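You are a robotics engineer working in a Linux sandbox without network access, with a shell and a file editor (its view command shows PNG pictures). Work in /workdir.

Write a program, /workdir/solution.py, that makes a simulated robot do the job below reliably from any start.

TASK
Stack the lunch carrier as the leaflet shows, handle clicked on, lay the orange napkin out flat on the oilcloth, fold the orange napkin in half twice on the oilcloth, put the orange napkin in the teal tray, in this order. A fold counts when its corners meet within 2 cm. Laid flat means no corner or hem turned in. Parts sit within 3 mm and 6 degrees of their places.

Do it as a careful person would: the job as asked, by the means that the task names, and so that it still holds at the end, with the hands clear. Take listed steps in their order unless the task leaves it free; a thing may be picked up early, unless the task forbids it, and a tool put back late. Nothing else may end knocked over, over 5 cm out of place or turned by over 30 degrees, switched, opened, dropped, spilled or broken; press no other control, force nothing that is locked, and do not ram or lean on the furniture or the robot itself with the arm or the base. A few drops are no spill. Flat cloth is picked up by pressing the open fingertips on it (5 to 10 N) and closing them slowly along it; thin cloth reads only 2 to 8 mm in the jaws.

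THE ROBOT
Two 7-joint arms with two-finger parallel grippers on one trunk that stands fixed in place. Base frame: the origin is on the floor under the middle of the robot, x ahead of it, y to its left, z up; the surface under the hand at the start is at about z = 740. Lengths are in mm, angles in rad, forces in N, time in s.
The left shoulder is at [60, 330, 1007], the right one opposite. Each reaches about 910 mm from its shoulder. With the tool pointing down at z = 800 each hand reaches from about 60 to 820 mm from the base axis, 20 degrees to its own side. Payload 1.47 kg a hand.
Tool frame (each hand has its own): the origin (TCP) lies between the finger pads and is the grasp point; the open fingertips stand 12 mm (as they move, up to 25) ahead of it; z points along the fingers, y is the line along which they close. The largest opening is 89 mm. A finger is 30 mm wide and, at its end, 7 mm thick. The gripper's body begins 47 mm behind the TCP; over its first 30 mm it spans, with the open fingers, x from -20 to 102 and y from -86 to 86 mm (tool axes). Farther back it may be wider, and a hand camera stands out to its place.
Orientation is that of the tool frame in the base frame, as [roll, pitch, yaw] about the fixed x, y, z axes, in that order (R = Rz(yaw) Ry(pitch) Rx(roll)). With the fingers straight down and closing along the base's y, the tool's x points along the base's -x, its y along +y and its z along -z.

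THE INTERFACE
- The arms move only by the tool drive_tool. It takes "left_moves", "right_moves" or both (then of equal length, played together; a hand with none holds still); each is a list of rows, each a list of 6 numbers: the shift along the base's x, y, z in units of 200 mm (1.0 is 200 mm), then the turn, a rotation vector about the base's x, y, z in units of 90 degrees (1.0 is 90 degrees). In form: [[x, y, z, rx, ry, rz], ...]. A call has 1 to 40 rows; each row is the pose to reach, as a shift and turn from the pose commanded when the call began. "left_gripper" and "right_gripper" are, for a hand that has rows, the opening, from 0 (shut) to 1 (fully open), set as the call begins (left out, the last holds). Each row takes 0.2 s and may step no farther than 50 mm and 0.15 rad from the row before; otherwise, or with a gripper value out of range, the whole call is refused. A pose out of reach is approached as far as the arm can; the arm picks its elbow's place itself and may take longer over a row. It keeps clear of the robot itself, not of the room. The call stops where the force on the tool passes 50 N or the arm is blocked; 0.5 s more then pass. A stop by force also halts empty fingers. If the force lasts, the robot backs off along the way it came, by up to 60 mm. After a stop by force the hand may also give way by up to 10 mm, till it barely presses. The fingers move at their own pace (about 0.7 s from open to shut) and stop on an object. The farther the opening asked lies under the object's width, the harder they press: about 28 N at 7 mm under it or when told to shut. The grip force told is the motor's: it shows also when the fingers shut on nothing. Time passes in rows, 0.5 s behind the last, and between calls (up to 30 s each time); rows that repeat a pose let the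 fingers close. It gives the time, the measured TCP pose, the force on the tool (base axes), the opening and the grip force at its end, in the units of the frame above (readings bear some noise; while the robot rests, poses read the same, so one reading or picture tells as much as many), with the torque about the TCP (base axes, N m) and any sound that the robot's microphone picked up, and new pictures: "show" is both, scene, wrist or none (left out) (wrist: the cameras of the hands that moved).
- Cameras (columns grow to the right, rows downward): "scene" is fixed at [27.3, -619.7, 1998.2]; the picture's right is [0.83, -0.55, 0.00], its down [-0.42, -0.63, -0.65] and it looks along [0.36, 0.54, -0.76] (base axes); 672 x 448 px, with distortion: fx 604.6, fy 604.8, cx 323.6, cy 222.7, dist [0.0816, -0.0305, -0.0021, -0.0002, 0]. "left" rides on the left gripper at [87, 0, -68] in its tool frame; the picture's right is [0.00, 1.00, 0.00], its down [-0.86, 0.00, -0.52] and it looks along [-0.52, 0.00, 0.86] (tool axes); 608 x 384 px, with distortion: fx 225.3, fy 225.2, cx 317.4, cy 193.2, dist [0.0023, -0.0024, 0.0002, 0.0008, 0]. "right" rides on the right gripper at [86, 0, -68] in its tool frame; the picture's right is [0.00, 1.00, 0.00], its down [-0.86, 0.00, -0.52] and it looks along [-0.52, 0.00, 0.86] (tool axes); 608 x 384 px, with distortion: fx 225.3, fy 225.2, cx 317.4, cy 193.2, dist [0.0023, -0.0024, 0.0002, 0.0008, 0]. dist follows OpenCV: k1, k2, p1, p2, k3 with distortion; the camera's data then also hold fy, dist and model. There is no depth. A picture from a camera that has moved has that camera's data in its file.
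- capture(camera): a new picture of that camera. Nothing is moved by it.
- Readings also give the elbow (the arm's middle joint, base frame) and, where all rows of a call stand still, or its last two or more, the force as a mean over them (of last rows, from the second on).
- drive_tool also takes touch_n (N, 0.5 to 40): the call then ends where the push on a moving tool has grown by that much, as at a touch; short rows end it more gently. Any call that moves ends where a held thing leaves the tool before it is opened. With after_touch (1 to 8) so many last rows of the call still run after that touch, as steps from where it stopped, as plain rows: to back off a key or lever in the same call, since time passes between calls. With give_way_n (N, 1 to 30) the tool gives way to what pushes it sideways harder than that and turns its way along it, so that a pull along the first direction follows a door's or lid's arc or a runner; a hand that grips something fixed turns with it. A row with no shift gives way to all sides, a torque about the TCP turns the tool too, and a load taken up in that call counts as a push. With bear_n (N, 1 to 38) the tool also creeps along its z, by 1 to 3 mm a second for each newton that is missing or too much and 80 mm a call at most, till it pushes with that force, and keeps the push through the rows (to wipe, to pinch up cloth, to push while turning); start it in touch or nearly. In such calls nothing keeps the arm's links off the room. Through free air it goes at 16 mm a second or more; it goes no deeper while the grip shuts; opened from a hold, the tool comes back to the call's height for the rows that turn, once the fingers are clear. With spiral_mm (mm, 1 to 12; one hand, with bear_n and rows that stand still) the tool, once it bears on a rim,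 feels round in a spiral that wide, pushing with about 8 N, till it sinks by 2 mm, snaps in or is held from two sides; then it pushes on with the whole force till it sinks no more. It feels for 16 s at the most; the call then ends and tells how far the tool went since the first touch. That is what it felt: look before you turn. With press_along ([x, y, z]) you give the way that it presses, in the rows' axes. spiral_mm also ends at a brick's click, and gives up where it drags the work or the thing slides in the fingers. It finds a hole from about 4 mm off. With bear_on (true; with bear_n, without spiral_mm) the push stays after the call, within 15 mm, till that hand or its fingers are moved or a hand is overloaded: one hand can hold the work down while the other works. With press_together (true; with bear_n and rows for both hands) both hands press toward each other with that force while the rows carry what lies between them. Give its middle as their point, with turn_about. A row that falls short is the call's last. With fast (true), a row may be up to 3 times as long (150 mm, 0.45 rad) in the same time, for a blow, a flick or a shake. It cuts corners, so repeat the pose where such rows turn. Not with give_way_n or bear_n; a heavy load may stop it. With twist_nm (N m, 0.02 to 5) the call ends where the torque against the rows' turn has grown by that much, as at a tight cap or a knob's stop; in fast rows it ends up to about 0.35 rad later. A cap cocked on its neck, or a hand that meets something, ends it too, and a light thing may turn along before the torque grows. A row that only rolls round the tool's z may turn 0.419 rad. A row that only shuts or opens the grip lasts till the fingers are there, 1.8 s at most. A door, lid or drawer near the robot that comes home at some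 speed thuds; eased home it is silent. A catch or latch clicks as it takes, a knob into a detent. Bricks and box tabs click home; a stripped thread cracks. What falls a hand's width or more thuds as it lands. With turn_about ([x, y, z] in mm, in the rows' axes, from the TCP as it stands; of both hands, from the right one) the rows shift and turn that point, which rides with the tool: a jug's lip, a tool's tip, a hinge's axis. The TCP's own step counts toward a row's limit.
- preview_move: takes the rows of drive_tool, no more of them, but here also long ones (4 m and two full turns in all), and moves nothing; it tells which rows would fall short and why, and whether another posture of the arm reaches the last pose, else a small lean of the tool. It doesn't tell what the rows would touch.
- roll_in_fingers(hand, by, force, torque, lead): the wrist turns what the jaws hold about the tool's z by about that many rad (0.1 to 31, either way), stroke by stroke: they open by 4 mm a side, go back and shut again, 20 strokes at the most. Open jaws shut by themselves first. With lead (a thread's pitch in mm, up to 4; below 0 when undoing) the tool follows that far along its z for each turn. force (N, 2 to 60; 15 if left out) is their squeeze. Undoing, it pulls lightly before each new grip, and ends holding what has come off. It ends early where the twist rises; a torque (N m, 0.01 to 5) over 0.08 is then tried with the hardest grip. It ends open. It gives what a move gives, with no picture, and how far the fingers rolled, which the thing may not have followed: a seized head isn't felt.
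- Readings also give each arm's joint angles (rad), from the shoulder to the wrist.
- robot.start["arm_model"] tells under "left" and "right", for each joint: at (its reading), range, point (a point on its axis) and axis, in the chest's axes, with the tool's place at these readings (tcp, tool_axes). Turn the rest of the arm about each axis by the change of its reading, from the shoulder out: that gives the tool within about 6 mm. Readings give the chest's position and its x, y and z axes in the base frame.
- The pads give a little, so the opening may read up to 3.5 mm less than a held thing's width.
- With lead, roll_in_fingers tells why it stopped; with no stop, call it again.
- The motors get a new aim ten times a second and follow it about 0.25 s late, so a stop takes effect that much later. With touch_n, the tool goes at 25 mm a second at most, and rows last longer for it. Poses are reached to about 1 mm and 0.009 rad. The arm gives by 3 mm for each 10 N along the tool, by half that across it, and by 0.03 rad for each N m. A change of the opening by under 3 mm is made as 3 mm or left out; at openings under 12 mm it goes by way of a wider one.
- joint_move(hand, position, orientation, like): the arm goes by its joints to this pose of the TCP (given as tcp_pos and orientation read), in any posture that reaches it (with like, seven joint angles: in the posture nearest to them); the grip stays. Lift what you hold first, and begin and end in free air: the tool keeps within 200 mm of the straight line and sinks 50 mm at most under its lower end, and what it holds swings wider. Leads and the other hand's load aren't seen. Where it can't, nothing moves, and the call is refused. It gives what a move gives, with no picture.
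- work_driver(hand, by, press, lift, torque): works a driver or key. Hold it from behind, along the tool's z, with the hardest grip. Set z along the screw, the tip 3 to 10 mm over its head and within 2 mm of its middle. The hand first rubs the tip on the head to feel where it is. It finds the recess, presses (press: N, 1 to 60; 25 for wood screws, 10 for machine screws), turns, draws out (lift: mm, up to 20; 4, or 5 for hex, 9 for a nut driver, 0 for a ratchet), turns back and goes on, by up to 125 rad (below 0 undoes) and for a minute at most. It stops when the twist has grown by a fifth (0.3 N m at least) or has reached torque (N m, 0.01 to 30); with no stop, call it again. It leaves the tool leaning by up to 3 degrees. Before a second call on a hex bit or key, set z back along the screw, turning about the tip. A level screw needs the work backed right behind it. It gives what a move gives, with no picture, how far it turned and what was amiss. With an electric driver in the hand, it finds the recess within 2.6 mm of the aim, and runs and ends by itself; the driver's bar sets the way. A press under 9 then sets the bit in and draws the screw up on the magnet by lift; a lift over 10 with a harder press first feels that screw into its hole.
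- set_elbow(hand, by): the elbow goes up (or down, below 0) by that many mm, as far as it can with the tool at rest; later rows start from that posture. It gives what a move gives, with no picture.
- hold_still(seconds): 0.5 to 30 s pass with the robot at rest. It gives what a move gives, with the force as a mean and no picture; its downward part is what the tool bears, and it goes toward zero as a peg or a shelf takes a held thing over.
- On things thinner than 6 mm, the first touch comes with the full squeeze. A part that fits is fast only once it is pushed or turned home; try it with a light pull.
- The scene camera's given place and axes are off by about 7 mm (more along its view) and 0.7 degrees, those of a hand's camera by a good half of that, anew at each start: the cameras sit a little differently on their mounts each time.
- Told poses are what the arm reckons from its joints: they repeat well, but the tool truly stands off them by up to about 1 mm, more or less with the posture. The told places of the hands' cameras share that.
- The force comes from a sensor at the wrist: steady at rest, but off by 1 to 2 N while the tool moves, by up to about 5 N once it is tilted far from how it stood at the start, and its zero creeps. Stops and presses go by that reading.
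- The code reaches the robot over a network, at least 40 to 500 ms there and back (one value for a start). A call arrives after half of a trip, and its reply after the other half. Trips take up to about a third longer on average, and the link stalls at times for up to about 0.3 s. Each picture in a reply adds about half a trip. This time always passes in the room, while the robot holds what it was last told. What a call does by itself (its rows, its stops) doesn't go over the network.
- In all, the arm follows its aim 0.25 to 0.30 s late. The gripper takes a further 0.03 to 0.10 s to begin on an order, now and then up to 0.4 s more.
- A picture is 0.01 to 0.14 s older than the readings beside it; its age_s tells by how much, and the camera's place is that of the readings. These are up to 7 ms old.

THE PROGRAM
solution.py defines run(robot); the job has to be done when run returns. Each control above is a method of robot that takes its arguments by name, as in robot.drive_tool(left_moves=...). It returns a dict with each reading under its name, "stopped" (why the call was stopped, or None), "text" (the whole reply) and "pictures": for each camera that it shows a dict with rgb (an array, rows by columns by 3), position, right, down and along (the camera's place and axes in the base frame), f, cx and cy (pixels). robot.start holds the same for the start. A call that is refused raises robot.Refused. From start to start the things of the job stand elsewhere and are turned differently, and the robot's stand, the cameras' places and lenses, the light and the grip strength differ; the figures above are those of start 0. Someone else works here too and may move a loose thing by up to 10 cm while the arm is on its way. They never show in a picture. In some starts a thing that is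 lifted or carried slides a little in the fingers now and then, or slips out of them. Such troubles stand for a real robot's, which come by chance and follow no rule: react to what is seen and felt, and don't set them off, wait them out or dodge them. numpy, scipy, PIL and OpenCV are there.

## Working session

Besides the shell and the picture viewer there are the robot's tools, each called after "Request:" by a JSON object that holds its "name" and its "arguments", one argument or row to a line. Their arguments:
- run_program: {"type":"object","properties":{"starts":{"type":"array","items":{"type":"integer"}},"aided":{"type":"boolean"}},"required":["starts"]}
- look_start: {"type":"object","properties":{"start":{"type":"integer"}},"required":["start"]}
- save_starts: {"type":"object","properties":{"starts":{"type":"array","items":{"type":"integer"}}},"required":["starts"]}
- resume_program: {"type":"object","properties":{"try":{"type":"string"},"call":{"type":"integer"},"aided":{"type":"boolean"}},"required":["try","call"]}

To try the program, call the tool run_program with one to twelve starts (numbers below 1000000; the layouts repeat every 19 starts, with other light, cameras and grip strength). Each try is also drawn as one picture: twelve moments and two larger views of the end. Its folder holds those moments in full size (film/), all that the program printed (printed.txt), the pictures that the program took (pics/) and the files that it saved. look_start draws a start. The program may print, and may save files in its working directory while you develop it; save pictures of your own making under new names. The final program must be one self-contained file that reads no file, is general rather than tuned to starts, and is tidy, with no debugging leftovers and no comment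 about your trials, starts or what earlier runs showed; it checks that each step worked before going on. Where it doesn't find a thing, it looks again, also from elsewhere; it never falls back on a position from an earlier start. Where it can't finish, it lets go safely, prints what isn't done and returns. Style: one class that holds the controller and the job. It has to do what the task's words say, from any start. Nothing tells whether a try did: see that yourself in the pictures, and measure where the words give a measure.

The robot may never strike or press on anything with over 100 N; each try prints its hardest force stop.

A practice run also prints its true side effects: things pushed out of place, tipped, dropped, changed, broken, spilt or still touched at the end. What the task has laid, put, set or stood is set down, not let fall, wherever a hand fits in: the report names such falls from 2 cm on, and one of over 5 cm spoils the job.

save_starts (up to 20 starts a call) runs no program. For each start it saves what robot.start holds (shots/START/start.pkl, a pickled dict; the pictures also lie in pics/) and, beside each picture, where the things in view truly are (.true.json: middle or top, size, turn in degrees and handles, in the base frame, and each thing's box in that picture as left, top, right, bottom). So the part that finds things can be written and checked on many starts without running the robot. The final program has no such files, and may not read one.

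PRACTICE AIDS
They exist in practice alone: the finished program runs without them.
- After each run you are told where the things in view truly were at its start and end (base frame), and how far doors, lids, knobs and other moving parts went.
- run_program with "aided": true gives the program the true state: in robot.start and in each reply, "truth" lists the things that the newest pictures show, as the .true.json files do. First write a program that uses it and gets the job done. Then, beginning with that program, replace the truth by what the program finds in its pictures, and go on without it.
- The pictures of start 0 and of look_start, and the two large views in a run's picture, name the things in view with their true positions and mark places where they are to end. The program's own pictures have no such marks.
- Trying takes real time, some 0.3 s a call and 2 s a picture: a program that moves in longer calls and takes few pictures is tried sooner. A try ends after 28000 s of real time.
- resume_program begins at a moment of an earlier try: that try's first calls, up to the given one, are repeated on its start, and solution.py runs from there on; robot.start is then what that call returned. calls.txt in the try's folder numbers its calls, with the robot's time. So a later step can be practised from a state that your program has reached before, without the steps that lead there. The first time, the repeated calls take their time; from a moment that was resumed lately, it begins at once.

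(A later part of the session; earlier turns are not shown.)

Request:
{"name": "run_program", "arguments": {
  "starts": [0,1,7,13],
  "aided": true
}}

```text
start 0: the program ran to its end; ended at 118 s after 59 calls; force stops 0; side effects: lunch napkin is still touched; picture: runs/016_start0/film.png
truly, at the start (base frame, mm): lunch carrier middle [547.0, 21.0, 835.0], turned -1.0 degrees; red lunch pot middle [388.0, -11.0, 767.0], turned -90.0 degrees; yellow lunch pot middle [702.0, -30.0, 767.0], turned -90.0 degrees; carrier lid middle [474.0, -176.0, 754.0], turned -88.0 degrees; lunch spoon middle [685.0, -219.0, 746.0], turned 101.0 degrees; carrier handle middle [666.0, -143.0, 755.0], turned -5.0 degrees; orange napkin middle [507.0, 633.0, 763.0], its own corners [[549.0, 615.0, 741.0], [503.0, 523.0, 741.0], [532.0, 637.0, 816.0], [439.0, 764.0, 764.0]], 21% lying open; oilcloth top [540.0, 270.0, 740.0], turned -90.0 degrees; lunch tray top [690.0, 590.0, 744.0], turned -90.0 degrees; white stave middle [568.0, -473.0, 814.0], turned -90.0 degrees; blue stave middle [568.0, -395.0, 814.0], turned -90.0 degrees; red stave middle [614.0, -473.0, 814.0], turned -90.0 degrees; white stave middle [614.0, -395.0, 814.0], turned -90.0 degrees; red stave middle [568.0, -317.0, 814.0], turned -90.0 degrees; tension hoop middle [444.0, -384.0, 748.0], turned -60.0 degrees; blue stave middle [614.0, -317.0, 814.0], turned -90.0 degrees
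truly, at the end (base frame, mm): lunch carrier middle [547.0, 21.0, 835.0], turned -1.0 degrees; red lunch pot middle [388.0, -11.0, 767.0], turned -90.0 degrees; yellow lunch pot middle [702.0, -30.0, 767.0], turned -90.0 degrees; lunch spoon middle [685.0, -219.0, 746.0], turned 101.0 degrees; carrier handle middle [666.0, -143.0, 755.0], turned -5.0 degrees; orange napkin middle [512.0, 374.0, 753.0], its own corners [[488.0, 377.0, 741.0], [426.0, 450.0, 743.0], [598.0, 316.0, 741.0], [546.0, 213.0, 741.0]], 29% lying open; oilcloth top [540.0, 270.0, 740.0], turned -90.0 degrees; lunch tray top [690.0, 590.0, 744.0], turned -90.0 degrees; teal tray middle [690.0, 590.0, 755.0], turned -90.0 degrees; red stave middle [568.0, -317.0, 814.0], turned -90.0 degrees; blue stave middle [614.0, -317.0, 814.0], turned -90.0 degrees; white stave middle [660.0, -317.0, 814.0], turned -90.0 degrees; blue stave middle [568.0, -395.0, 814.0], turned -90.0 degrees; tension hoop middle [444.0, -384.0, 748.0], turned -60.0 degrees; white stave middle [614.0, -395.0, 814.0], turned -90.0 degrees
start [[549,615,741],[503,523,741],[532,637,816],[439,764,764]] open 0.21 top 816 gaps 0.0 0.0
ridge along 267.9174347202691
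hang0 [[425,313,1092],[452,251,1182],[402,298,1032],[486,318,921]] open 0.12 top 1222 gaps 2.7 0.0
laid0 [[462,332,769],[459,413,762],[382,330,741],[394,243,752]] open 0.27 top 772 gaps 2.7 0.0
hang1 [[473,282,1048],[439,259,1195],[402,299,1033],[428,306,924]] open 0.11 top 1226 gaps 2.7 0.0
laid1 [[470,331,764],[445,420,759],[400,323,741],[375,247,750]] open 0.27 top 773 gaps 2.7 0.0
hang2 [[466,296,1046],[439,319,1204],[515,355,1028],[499,343,926]] open 0.1 top 1226 gaps 2.7 0.0
laid2 [[476,345,741],[428,467,741],[590,262,741],[498,193,742]] open 0.3 top 778 gaps 2.7 0.0
hang3 [[483,343,1052],[426,290,1200],[521,366,1023],[527,322,918]] open 0.1 top 1226 gaps 2.7 0.0
laid3 [[488,377,741],[426,450,743],[598,316,741],[546,213,741]] open 0.29 top 789 gaps 2.7 0.0

start 1: the program ran to its end; ended at 124 s after 59 calls; force stops 0; side effects: lunch napkin is still touched; picture: runs/016_start1/film.png
truly, at the start (base frame, mm): lunch carrier middle [545.0, 29.0, 835.0], turned -93.0 degrees; red lunch pot middle [378.0, 47.0, 767.0], turned -92.0 degrees; yellow lunch pot middle [700.0, 17.0, 767.0], turned -92.0 degrees; carrier lid middle [470.0, -132.0, 754.0], turned -90.0 degrees; lunch spoon middle [680.0, -181.0, 746.0], turned 93.0 degrees; carrier handle middle [658.0, -104.0, 755.0], turned -3.0 degrees; orange napkin middle [426.0, 572.0, 770.0], its own corners [[468.0, 579.0, 741.0], [479.0, 473.0, 741.0], [488.0, 542.0, 762.0], [380.0, 664.0, 742.0]], 16% lying open; oilcloth top [540.0, 320.0, 740.0], turned -90.0 degrees; lunch tray top [690.0, 640.0, 744.0], turned -90.0 degrees; white stave middle [568.0, -423.0, 814.0], turned -90.0 degrees; blue stave middle [568.0, -345.0, 814.0], turned -90.0 degrees; red stave middle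 [614.0, -423.0, 814.0], turned -90.0 degrees; white stave middle [614.0, -345.0, 814.0], turned -90.0 degrees; red stave middle [568.0, -267.0, 814.0], turned -90.0 degrees; blue stave middle [660.0, -423.0, 814.0], turned -90.0 degrees; tension hoop middle [444.0, -333.0, 748.0], turned -60.0 degrees
truly, at the end (base frame, mm): lunch carrier middle [545.0, 29.0, 835.0], turned -93.0 degrees; red lunch pot middle [378.0, 47.0, 767.0], turned -92.0 degrees; yellow lunch pot middle [700.0, 17.0, 767.0], turned -92.0 degrees; carrier lid middle [470.0, -132.0, 754.0], turned -90.0 degrees; lunch spoon middle [680.0, -181.0, 746.0], turned 93.0 degrees; carrier handle middle [658.0, -104.0, 755.0], turned -3.0 degrees; orange napkin middle [466.0, 442.0, 749.0], its own corners [[598.0, 368.0, 743.0], [473.0, 624.0, 782.0], [466.0, 393.0, 741.0], [464.0, 244.0, 741.0]], 61% lying open; oilcloth top [540.0, 320.0, 740.0], turned -90.0 degrees; lunch tray top [690.0, 640.0, 744.0], turned -90.0 degrees; teal tray middle [690.0, 640.0, 755.0], turned -90.0 degrees; red stave middle [568.0, -267.0, 814.0], turned -90.0 degrees; blue stave middle [614.0, -267.0, 814.0], turned -90.0 degrees; white stave middle [660.0, -267.0, 814.0], turned -90.0 degrees; blue stave middle [568.0, -345.0, 814.0], turned -90.0 degrees; greasy dinner plate middle [60.0, 800.0, 772.0], turned -175.0 degrees; white stave middle [614.0, -345.0, 814.0], turned -90.0 degrees
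start [[468,579,741],[479,473,741],[488,542,762],[380,664,742]] open 0.16 top 814 gaps 0.0 0.0
ridge across 208.16252737432364
hang0 [[534,299,947],[470,340,1235],[415,347,934],[447,360,809]] open 0.14 top 1235 gaps 1.6 0.0
laid0 [[542,378,742],[471,619,780],[401,349,760],[445,275,746]] open 0.36 top 780 gaps 1.6 0.0
hang1 [[549,321,942],[471,340,1235],[412,372,939],[458,342,806]] open 0.14 top 1235 gaps 1.6 0.0
laid1 [[561,392,746],[473,622,782],[396,351,741],[433,270,745]] open 0.4 top 782 gaps 1.6 0.0
hang2 [[437,266,945],[472,337,1238],[513,388,943],[471,347,808]] open 0.14 top 1238 gaps 1.6 0.0
laid2 [[433,357,741],[472,619,783],[520,431,741],[400,252,741]] open 0.48 top 783 gaps 1.6 0.0
hang3 [[484,286,941],[473,339,1237],[470,389,939],[481,354,805]] open 0.13 top 1237 gaps 1.6 0.0
laid3 [[598,368,743],[473,624,782],[466,393,741],[464,244,741]] open 0.61 top 782 gaps 1.6 0.0

start 7: the program ran to its end; ended at 116 s after 59 calls; force stops 0; side effects: lunch napkin is still touched; picture: runs/016_start7/film.png
truly, at the start (base frame, mm): lunch carrier middle [548.0, -80.0, 835.0], turned -90.0 degrees; red lunch pot middle [391.0, -10.0, 767.0], turned 99.0 degrees; yellow lunch pot middle [702.0, -80.0, 767.0], turned -90.0 degrees; carrier lid middle [469.0, -231.0, 754.0], turned -90.0 degrees; lunch spoon middle [638.0, -263.0, 746.0], turned 90.0 degrees; carrier handle middle [668.0, -197.0, 755.0], turned -8.0 degrees; orange napkin middle [466.0, 505.0, 767.0], its own corners [[504.0, 518.0, 740.0], [508.0, 402.0, 741.0], [527.0, 498.0, 767.0], [362.0, 567.0, 742.0]], 19% lying open; oilcloth top [540.0, 220.0, 740.0], turned -90.0 degrees; lunch tray top [690.0, 540.0, 744.0], turned -90.0 degrees; blue stave middle [568.0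, -445.0, 814.0], turned -90.0 degrees; white stave middle [568.0, -523.0, 814.0], turned -90.0 degrees; red stave middle [568.0, -367.0, 814.0], turned -90.0 degrees; white stave middle [614.0, -445.0, 814.0], turned -90.0 degrees; red stave middle [614.0, -523.0, 814.0], turned -90.0 degrees; tension hoop middle [444.0, -433.0, 748.0], turned -60.0 degrees; blue stave middle [614.0, -367.0, 814.0], turned -90.0 degrees
truly, at the end (base frame, mm): lunch carrier middle [548.0, -80.0, 835.0], turned -90.0 degrees; red lunch pot middle [391.0, -10.0, 767.0], turned 99.0 degrees; yellow lunch pot middle [702.0, -80.0, 767.0], turned -90.0 degrees; lunch spoon middle [638.0, -263.0, 746.0], turned 90.0 degrees; carrier handle middle [668.0, -197.0, 755.0], turned -8.0 degrees; orange napkin middle [493.0, 342.0, 751.0], its own corners [[486.0, 288.0, 749.0], [486.0, 540.0, 745.0], [398.0, 266.0, 741.0], [515.0, 167.0, 741.0]], 42% lying open; oilcloth top [540.0, 220.0, 740.0], turned -90.0 degrees; lunch tray top [690.0, 540.0, 744.0], turned -90.0 degrees; teal tray middle [690.0, 540.0, 755.0], turned -90.0 degrees; red stave middle [568.0, -367.0, 814.0], turned -90.0 degrees; blue stave middle [614.0, -367.0, 814.0], turned -90.0 degrees; white stave middle [660.0, -367.0, 814.0], turned -90.0 degrees; blue stave middle [568.0, -445.0, 814.0], turned -90.0 degrees; greasy dinner plate middle [60.0, 700.0, 772.0], turned -175.0 degrees; tension hoop middle [444.0, -433.0, 748.0], turned -60.0 degrees; white stave middle [614.0, -445.0, 814.0], turned -90.0 degrees
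start [[504,518,740],[508,402,741],[527,498,767],[362,567,742]] open 0.19 top 823 gaps 0.0 0.0
ridge across 202.18401334527
hang0 [[473,195,927],[483,246,1198],[500,155,914],[491,311,783]] open 0.16 top 1208 gaps 1.6 0.0
laid0 [[544,271,741],[485,550,742],[419,261,759],[477,147,741]] open 0.57 top 768 gaps 1.6 0.0
hang1 [[464,224,922],[484,246,1198],[479,148,914],[493,305,783]] open 0.15 top 1209 gaps 1.6 0.0
laid1 [[517,275,741],[485,550,742],[419,261,765],[485,148,741]] open 0.55 top 767 gaps 1.6 0.0
hang2 [[458,250,920],[475,227,1198],[386,284,915],[534,201,782]] open 0.15 top 1208 gaps 1.6 0.0
laid2 [[485,312,744],[474,532,748],[405,345,740],[552,158,741]] open 0.48 top 776 gaps 1.6 0.0
hang3 [[469,234,922],[485,233,1201],[486,151,920],[516,280,781]] open 0.15 top 1211 gaps 1.6 0.0
laid3 [[486,288,749],[486,541,745],[399,266,741],[515,167,741]] open 0.42 top 778 gaps 1.6 0.0

start 13: the program ran to its end; ended at 133 s after 57 calls; force stops 0; side effects: lunch napkin is still touched; picture: runs/016_start13/film.png
truly, at the start (base frame, mm): lunch carrier middle [549.0, 4.0, 835.0], turned -94.0 degrees; red lunch pot middle [385.0, -23.0, 767.0], turned -93.0 degrees; yellow lunch pot middle [701.0, -44.0, 767.0], turned -90.0 degrees; carrier lid middle [470.0, -182.0, 754.0], turned -90.0 degrees; lunch spoon middle [637.0, -213.0, 746.0], turned 90.0 degrees; carrier handle middle [658.0, -164.0, 749.0], turned -175.0 degrees; orange napkin middle [442.0, 609.0, 764.0], its own corners [[485.0, 614.0, 740.0], [445.0, 507.0, 741.0], [464.0, 603.0, 799.0], [395.0, 708.0, 743.0]], 19% lying open; oilcloth top [540.0, 270.0, 740.0], turned -90.0 degrees; lunch tray top [690.0, 590.0, 744.0], turned -90.0 degrees; teal tray middle [690.0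, 590.0, 755.0], turned -90.0 degrees
truly, at the end (base frame, mm): lunch carrier middle [549.0, 4.0, 835.0], turned -94.0 degrees; red lunch pot middle [385.0, -23.0, 767.0], turned -93.0 degrees; yellow lunch pot middle [701.0, -44.0, 767.0], turned -90.0 degrees; carrier lid middle [470.0, -182.0, 754.0], turned -90.0 degrees; lunch spoon middle [637.0, -213.0, 746.0], turned 90.0 degrees; carrier handle middle [658.0, -164.0, 749.0], turned -175.0 degrees; orange napkin middle [459.0, 399.0, 746.0], its own corners [[565.0, 351.0, 752.0], [505.0, 510.0, 746.0], [430.0, 290.0, 743.0], [395.0, 222.0, 741.0]], 41% lying open; oilcloth top [540.0, 270.0, 740.0], turned -90.0 degrees; lunch tray top [690.0, 590.0, 744.0], turned -90.0 degrees; teal tray middle [690.0, 590.0, 755.0], turned -90.0 degrees; red stave middle [568.0, -317.0, 814.0], turned -90.0 degrees; blue stave middle [614.0, -317.0, 814.0], turned -90.0 degrees; white stave middle [660.0, -317.0, 814.0], turned -90.0 degrees; blue stave middle [568.0, -395.0, 814.0], turned -90.0 degrees; tension hoop middle [444.0, -383.0, 748.0], turned -60.0 degrees; white stave middle [614.0, -395.0, 814.0], turned -90.0 degrees
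start [[485,614,740],[445,507,741],[464,603,799],[395,708,743]] open 0.19 top 815 gaps 0.0 0.0
ridge across 181.6846843178963
hang0 [[494,236,977],[479,268,1165],[445,269,931],[474,350,846]] open 0.13 top 1214 gaps 2.0 0.0
laid0 [[488,318,749],[475,491,755],[471,265,743],[482,207,741]] open 0.37 top 765 gaps 2.0 0.0
hang1 [[512,244,977],[484,265,1170],[464,266,931],[459,331,845]] open 0.13 top 1217 gaps 2.0 0.0
laid1 [[508,315,756],[476,494,758],[462,268,741],[445,205,741]] open 0.39 top 766 gaps 2.0 0.0
hang2 [[511,326,973],[496,307,1171],[483,275,933],[423,279,845]] open 0.14 top 1216 gaps 2.0 0.0
laid2 [[419,337,754],[512,549,741],[492,327,756],[490,217,748]] open 0.37 top 772 gaps 2.0 0.0
hang3 [[491,293,969],[498,284,1170],[466,269,935],[426,324,845]] open 0.13 top 1215 gaps 2.0 0.0
laid3 [[565,351,752],[505,510,746],[430,289,743],[395,222,741]] open 0.41 top 765 gaps 2.0 0.0
```

```bash
cd /workdir && ls && wc -l src/*.py && cat src/00_head.py src/10_motion.py
```

```text
bak
build.py
cal0.py
cal1.py
cal2.py
core.py
dev.py
exp.py
geo.py
job.py
lg
lib0.py
meas.py
off.py
pics
runs
shots
solution.py
src
start0
sub.py
t1.py
t2.py
t3.py
tl.py
tmp
  241 src/00_head.py
  174 src/10_motion.py
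  206 src/20_camera.py
   66 src/30_edges.py
  195 src/40_parts.py
  317 src/50_carrier.py
   14 src/60_cloth.py
   24 src/90_run.py
 1237 total
"""Stack the lunch carrier, then spread the napkin, fold it twice and lay it in the tray.

Lengths are in mm and angles in degrees unless a name says otherwise. A pose is a pair
(position, rotation matrix) in the base frame.
"""
from types import SimpleNamespace

import cv2
import numpy as np
from scipy import ndimage
from scipy.optimize import least_squares
from scipy.spatial.transform import Rotation

LEFT, RIGHT = "left", "right"
OTHER = {LEFT: RIGHT, RIGHT: LEFT}
X, Y, UP = np.eye(3)
TABLE = 740.0

# The robot.
SHOULDER = {LEFT: np.array([60.0, 330.0, 1007.0]), RIGHT: np.array([60.0, -330.0, 1007.0])}
ARM_LENGTH, WRIST_OFFSET, TOOL_LENGTH = 648.0, 76.0, 247.0
FULL_GAP, FINGER_HALF_WIDTH = 89.0, 14.0
DOWN = np.diag([-1.0, 1.0, -1.0])
CAMERA_PLACE = np.array([86.5, 0.0, -68.0])
CAMERA_ALONG = np.array([-0.518, 0.0, 0.855])
SAFE_HEIGHT = 1005.0

# The things of the job.
OILCLOTH_HALF = np.array([200.0, 190.0])
DOT_PITCH = np.array([40.0, 38.0])
POT_RADIUS, POT_HEIGHT, RIM_RADIUS = 55.5, 54.0, 53.3
ROD_OFFSET, ROD_HEIGHT = 68.0, 191.0
SOCKET_OFFSET, SOCKET_HEIGHT = 80.0, 45.0
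TIER, HANDLE_FOOT, SPOON_FOOT = 48.0, 177.0, 4.0
CARRIER, RED, YELLOW, LID, HANDLE, SPOON = "carrier", "red pot", "yellow pot", "lid", "handle", "spoon"

# How the inside of an edge differs from its outside.
ANY, DARK, REDDISH, GREEN = range(4)


def vec(*values):
    return np.array(values, float)


def norm(v):
    return np.linalg.norm(v, axis=-1)


def unit(v):
    v = np.asarray(v, float)
    return v / np.maximum(norm(v), 1e-9)[..., None]


def at_height(point, z):
    return vec(point[0], point[1], z)


def heading(v):
    return np.degrees(np.arctan2(v[1], v[0]))


def toward(angle):
    return vec(np.cos(np.radians(angle)), np.sin(np.radians(angle)), 0.0)


def wrap(value, period=360.0):
    return (value + period / 2) % period - period / 2


def turn(axis, angle):
    return Rotation.from_rotvec(unit(axis) * np.radians(angle)).as_matrix()


def facing(yaw, pitch=0.0):
    """Tool pointing down, its camera looking toward yaw; pitch tips the fingers to the camera's side."""
    return turn(UP, yaw) @ turn(Y, pitch) @ DOWN


def axes(z, x):
    """Rotation with the given z axis and an x axis as near to x as it can be."""
    y = unit(np.cross(z, x))
    return np.column_stack([np.cross(y, unit(z)), y, unit(z)])


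def apply(pose, points):
    return np.asarray(points, float) @ pose[1].T + pose[0]


def chain(a, b):
    return apply(a, b[0]), a[1] @ b[1]


def inverse(pose):
    return -pose[1].T @ pose[0], pose[1].T


def shifted(pose, by):
    return pose[0] + by, pose[1]


def nudged(pose, change):
    """The pose after a shift (first three values) and a turn in rad (last three) along its own axes."""
    return chain(pose, (change[:3], Rotation.from_rotvec(change[3:]).as_matrix()))


def angle_between(a, b):
    return np.degrees(Rotation.from_matrix(a @ b.T).magnitude())


def box_corners(xs, ys, zs):
    return np.array([(x, y, z) for x in xs for y in ys for z in zs], float)


def grid(xs, ys, z):
    return np.stack(np.broadcast_arrays(np.asarray(xs, float)[:, None], np.asarray(ys, float)[None, :], z), -1)


def edge_rows(points, tangents, tube=0.0, section=(0, 0), contrast=ANY, end=(0, 0, 0)):
    """Samples of an edge; seen from above, its outside lies to the right of the tangent.

    The edge may be the outline of a bar with a rounding radius (tube) and a half width and height (section).
    The edge across a bar's end gives the way that the end faces.
    """
    tangents = tangents + 0 * points
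    up = np.where(abs(tangents[:, 2:]) > 0.9, Y, UP)
    return np.column_stack([points, tangents, section[0] * np.cross(tangents, up), section[1] * up,
                            np.tile([*end, tube, contrast], (len(points), 1))])


def ring(radius, count):
    return radius * np.array([toward(angle) for angle in np.arange(count) * 360 / count])


def circle_edge(centre, radius, count, sense=1, **profile):
    return edge_rows(centre + ring(radius, count), np.cross(UP, ring(sense, count)), **profile)


def line_edge(start, stop, count, **profile):
    return edge_rows(np.linspace(start, stop, 2 * count + 1)[1::2], unit(np.subtract(stop, start)), **profile)


def both_sides(start, stop, count, **profile):
    return np.vstack([line_edge(start, stop, count, **profile), line_edge(stop, start, count, **profile)])


def shape(*edges, body_height=-np.inf):
    """The edges of a part in its own frame; a pot-wide body of this height may hide some."""
    return SimpleNamespace(edges=np.vstack(edges), body_height=body_height)


def rim_edges(foot):
    return np.vstack([circle_edge((foot + 52.8) * UP, RIM_RADIUS, 48, sense, section=(1.45, 1.1), contrast=DARK)
                      for sense in (1, -1)])


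def ear_edges(z):
    """The two flat ears that take the rods, along x."""
    corners = vec((59, -11, 0), (79, -11, 0), (79, 11, 0), (59, 11, 0))
    return np.vstack([line_edge(side * a + z * UP, side * b + z * UP, 8)
                      for side in (1, -1) for a, b in zip(corners, corners[1:])])


def rod_edges(z):
    """The topmost ears, at a height, and the rods above them."""
    rods = [both_sides((x, 0, z + 12), (x, 0, ROD_HEIGHT - 12), int((ROD_HEIGHT - z) / 10), tube=3)
            for x in (ROD_OFFSET, -ROD_OFFSET)]
    return np.vstack(rods + [ear_edges(z)])


def knob_edges(foot):
    return circle_edge((foot + 26) * UP, 8.8, 12, tube=2, contrast=DARK)


def disc_edges(foot):
    return circle_edge((foot + 7.6) * UP, 55.2, 48, tube=1)


def bar_edges(foot):
    """The handle's bar, along x; the caps under it end at its foot."""
    middle, profile = (foot + 22) * UP, dict(tube=4.5, contrast=REDDISH)
    ends = [line_edge(middle + 72.5 * x - 4 * along, middle + 72.5 * x + 4 * along, 8, section=(0, 3.3), end=x, **profile)
            for x in (X, -X) for along in (Y, UP)]
    return np.vstack(ends + [both_sides(middle - 72 * X, middle + 72 * X, 24, section=(4.2, 3.3), **profile)])


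def grip_edges():
    """The spoon's green grip, which rises along z from its end."""
    ends = [line_edge(4 * UP - 2 * along, 4 * UP + 2 * along, 5, tube=4, contrast=GREEN, end=-UP) for along in (X, Y)]
    return np.vstack(ends + [both_sides(6 * UP, 82 * UP, 20, tube=6, contrast=GREEN)])


def bowl_edges():
    """The rim of the spoon's bowl, which is wide along x and hollow toward -y."""
    flat = vec((16, 0, 0), (0, 0, 24), (0, 0, 0))
    return edge_rows(ring(1, 24) @ flat + (0, -1, 128), unit(np.cross(UP, ring(1, 24)) @ flat))


RIM = shape(rim_edges(0))
EARS = shape(ear_edges(45.6), body_height=POT_HEIGHT)
POT = shape(RIM.edges, EARS.edges, *[circle_edge(vec(x, 0, 45.6), 4, 8) for x in (ROD_OFFSET, -ROD_OFFSET)],
            body_height=POT_HEIGHT)
DISC, KNOB = shape(disc_edges(0)), shape(knob_edges(0))
SOCKET = shape(circle_edge(vec(0, SOCKET_OFFSET, SOCKET_HEIGHT), 7.5, 16, contrast=DARK))
BAR, GRIP = shape(bar_edges(0)), shape(grip_edges())
SHAPES = {RED: POT, YELLOW: POT, LID: shape(DISC.edges, KNOB.edges), HANDLE: BAR,
          SPOON: shape(GRIP.edges, bowl_edges())}

# Convex pieces that cover what a held part hides from the camera.
POT_BULK = [np.vstack([ring(POT_RADIUS, 24) + z * UP for z in (0, POT_HEIGHT)]),
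            box_corners((-79, 79), (-11, 11), (43, 46))]
BULK = {RED: POT_BULK, YELLOW: POT_BULK, LID: [SHAPES[LID].edges[:, :3]],
        HANDLE: [box_corners((-77, 77), (-9, 9), (0, 30))],
        SPOON: [box_corners((-6, 6), (-6, 6), (0, 104)), box_corners((-16, 16), (-6, 8), (104, 152))]}

# How far a part may be off along and about its own axes when its pose is fitted.
ON_TABLE = (20, 20, 0.3, 0.02, 0.02, 10)
IN_PINCH = (3, 3, 3, 4, 4, 3)

POT_GAP = 24.0
SPOON_WATCH = vec(450, -10, 1010), facing(270, 90)
CALIBRATION_VIEWS = {
    LEFT: [(60, -70, 200, 20), (-90, -30, 280, 10), (0, 110, 110, 20), (0, 0, 250, 10), (-40, 40, 160, 20)],
    RIGHT: [(20, -130, 170, 20), (-150, 20, 110, 15), (-130, -130, 260, 20), (-60, -90, 150, 0), (-60, -90, 230, 20)]}
SEARCH_VIEWS = [(570, -100, 180), (440, -20, 110), (650, -150, 200), (430, -150, 180), (560, 80, 150), (450, 150, 220)]


class LunchJob:
    """The two-arm controller and the job it does."""

    def __init__(self, robot):
        self.robot = robot
        self.state = dict(robot.start)
        self.mount = {LEFT: np.zeros(6), RIGHT: np.zeros(6)}
        self.oilcloth = None
        self.sound = ""
        self.aim = {}
        self.parts = {}
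        self.stack = [CARRIER]
        self.held = {LEFT: None, RIGHT: None}
        self.clicked = False

    # ---------------------------------------------------------------- moving the arms

    def pose(self, hand):
        return (vec(*self.state[hand + "_tcp_pos"]),
                Rotation.from_euler("xyz", self.state[hand + "_orientation"]).as_matrix())

    def gap(self, hand):
        return self.state[hand + "_finger_gap"]

    def force(self, hand):
        return vec(*self.state[hand + "_ft_force"])

    @staticmethod
    def tip_length(gap):
        """How far the fingertips stand ahead of the TCP at this opening."""
        return np.sqrt(55.0 ** 2 - (gap / 2 - 9) ** 2) - 30

    @staticmethod
    def lean_and_twist(rotation):
        """Split a tool rotation into a lean from straight down (rotation vector) and a twist, in rad."""
        axis = np.cross(-UP, rotation[:, 2])
        lean = unit(axis) * np.arctan2(norm(axis), -rotation[2, 2])
        rest = Rotation.from_rotvec(-lean).as_matrix() @ rotation @ DOWN
        return lean, np.arctan2(rest[1, 0], rest[0, 0])

    @staticmethod
    def wrist(hand, pose):
        """Where the forearm ends when the tool has this pose."""
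        along = pose[1][:, 2]
        flange = pose[0] - TOOL_LENGTH * along
        back = SHOULDER[hand] - flange
        return flange + WRIST_OFFSET * unit(back - (back @ along) * along)

    def spare_reach(self, hand, pose):
        return ARM_LENGTH - norm(self.wrist(hand, pose) - SHOULDER[hand])

    def spare_twist(self, hand, pose):
        """Roughly how many degrees the last joint stays from its stops at this pose."""
        twist = np.degrees(self.lean_and_twist(pose[1])[1])
        return abs(wrap(twist - heading(pose[0] - SHOULDER[hand])))

    def tracks(self, goals, step, other_way=False):
        """Cut the hands' lists of poses into rows, turning each wrist the way that its last joint should allow."""
        legs = {}
        for hand, poses in goals.items():
            position, rotation = self.pose(hand)
            lean, twist = self.lean_and_twist(rotation)
            last_joint = self.state[hand + "_joint angles"][6] * (1 if hand == RIGHT else -1)
            middle = twist + last_joint - np.radians(heading(position - SHOULDER[hand]))
            legs[hand] = [np.r_[position, lean, twist]]
            for position, rotation in poses:
                lean, new = self.lean_and_twist(rotation)
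                near = twist + wrap(new - twist, 2 * np.pi)
                centre = middle + np.radians(heading(position - SHOULDER[hand]))
                if abs(near - twist) > 0.3:
                    near = centre + wrap(new - centre, 2 * np.pi)
                    near -= other_way * 2 * np.pi * np.sign(near - twist)
                twist = near
                legs[hand].append(np.r_[position, lean, twist])
        rows = {hand: [] for hand in goals}
        for k in range(len(next(iter(goals.values())))):
            changes = {hand: leg[k + 1] - leg[k] for hand, leg in legs.items()}
            count = int(max(max(norm(d[:3]) / step, (norm(d[3:6]) + abs(d[6])) / 0.13) for d in changes.values())) + 1
            for hand, change in changes.items():
                for q in legs[hand][k] + np.arange(1, count + 1)[:, None] / count * change:
                    rotation = Rotation.from_rotvec(q[3:6]) * Rotation.from_rotvec(q[6] * UP)
                    rows[hand].append((q[:3], rotation.as_matrix() @ DOWN))
        return rows

    def commanded(self, hand):
        """The pose that the next rows will count from."""
        return self.aim[hand] if hand in self.aim and self.error(hand, self.aim[hand]) < 3 else self.pose(hand)

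    def drive(self, **arguments):
        reply = self.robot.drive_tool(**arguments)
        self.state.update(reply)
        self.sound = str(reply.get("heard", ""))
        if reply["stopped"] or "bear_n" in arguments:
            self.aim.clear()
        return reply["stopped"]

    @staticmethod
    def as_rows(origin, track):
        return np.array([np.r_[(p - origin[0]) / 200, Rotation.from_matrix(r @ origin[1].T).as_rotvec() / (np.pi / 2)]
                         for p, r in track])

    def can_follow(self, hand, poses, other_way=False):
        """Ask the robot whether an arm could follow these poses."""
        track = self.tracks({hand: poses}, 45, other_way)[hand]
        rows = self.as_rows(self.commanded(hand), track[::-(len(track) // 40 + 1)][::-1])
        try:
            return "every row is in reach" in self.robot.preview_move(**{hand + "_moves": rows.tolist()})["text"]
        except self.robot.Refused:
            return False

    def move_both(self, goals, gaps=None, step=45.0, rest=0, other_way=False, **options):
        """Lead the hands through their poses together; returns why the motion stopped early, or None."""
        tracks = {hand: rows + rows[-1:] * rest for hand, rows in self.tracks(goals, step, other_way).items()}
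        origin = {hand: self.commanded(hand) for hand in goals}
        arguments = {hand + "_gripper": float(np.clip(gap / FULL_GAP, 0, 1)) for hand, gap in (gaps or {}).items()}
        while any(tracks.values()):
            rows = {hand: self.as_rows(origin[hand], track[:40]) for hand, track in tracks.items()}
            count = min(int(np.cumprod(norm(r[:, 3:]) < 1.6).sum()) for r in rows.values())
            stopped = self.drive(**{hand + "_moves": r[:count].tolist() for hand, r in rows.items()},
                                 **arguments, **options)
            if stopped:
                return stopped
            origin = {hand: track[count - 1] for hand, track in tracks.items()}
            self.aim.update(origin)
            tracks = {hand: track[count:] for hand, track in tracks.items()}
        return None

    def move(self, hand, *poses, gap=None, **options):
        return self.move_both({hand: poses}, None if gap is None else {hand: gap}, **options)

    def shift(self, hand, by, **options):
        return self.move(hand, shifted(self.pose(hand), by), **options)

    def set_gap(self, hand, gap, rows=1, **options):
        return self.drive(**{hand + "_moves": [[0.0] * 6] * rows, hand + "_gripper": gap / FULL_GAP}, **options)

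    def error(self, hand, pose):
        """Distance from a pose, with each degree counted as 2 mm."""
        here = self.pose(hand)
        return max(norm(here[0] - pose[0]), 2 * angle_between(here[1], pose[1]))

    def settle(self, hand, pose, tolerance=1.0):
        """Close in on a pose in free air."""
        for _ in range(3):
            if self.error(hand, pose) < tolerance:
                break
            self.move(hand, pose, step=20, rest=1)

    def within_reach(self, hand, pose):
        """The pose, drawn toward the shoulder as far as the arm needs."""
        inward = unit(at_height(SHOULDER[hand] - pose[0], 0))
        for _ in range(60):
            if self.spare_reach(hand, pose) > 6:
                break
            pose = shifted(pose, 4 * inward)
        return pose

    def column(self, hand, pose, height):
        """Poses that rise from a pose to a height, as steeply as the arm's reach allows."""
        levels = np.linspace(pose[0][2], height, int(max(height - pose[0][2], 0) / 43) + 2)[1:]
        return [self.within_reach(hand, (at_height(pose[0], z), pose[1])) for z in levels if z > pose[0][2] + 1]

    def go(self, hand, *poses, **options):
        """Move through free air; anything that stops the arm is an error."""
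        stopped = self.move(hand, *poses, **options)
        if stopped:
            raise RuntimeError(f"the {hand} arm was stopped: {stopped}")

    def travel(self, hand, pose, height=SAFE_HEIGHT, **options):
        """Go to a pose by way of a height that clears everything on the table."""
        poses = self.column(hand, self.pose(hand), height) + self.column(hand, pose, height)[::-1] + [pose]
        turning = angle_between(pose[1], self.pose(hand)[1]) > 20
        other_way = turning and not self.can_follow(hand, poses) and self.can_follow(hand, poses, True)
        self.go(hand, *poses, rest=2, other_way=other_way, **options)
        if self.error(hand, pose) > 8:
            self.rearrange(hand, pose)

    def rearrange(self, hand, pose):
        """Let the arm take another posture for a pose in free air that it fell short of."""
        try:
            self.state.update(self.robot.joint_move(
                hand=hand, position=pose[0].tolist(), orientation=Rotation.from_matrix(pose[1]).as_euler("xyz").tolist()))
        except self.robot.Refused as reason:
            raise RuntimeError(f"the {hand} arm can't reach its goal: {reason}") from None

    def park(self, hand):
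        side = np.sign(SHOULDER[hand][1])
        self.travel(hand, (vec(420, 480 * side, SAFE_HEIGHT + 20), facing(180)))
```

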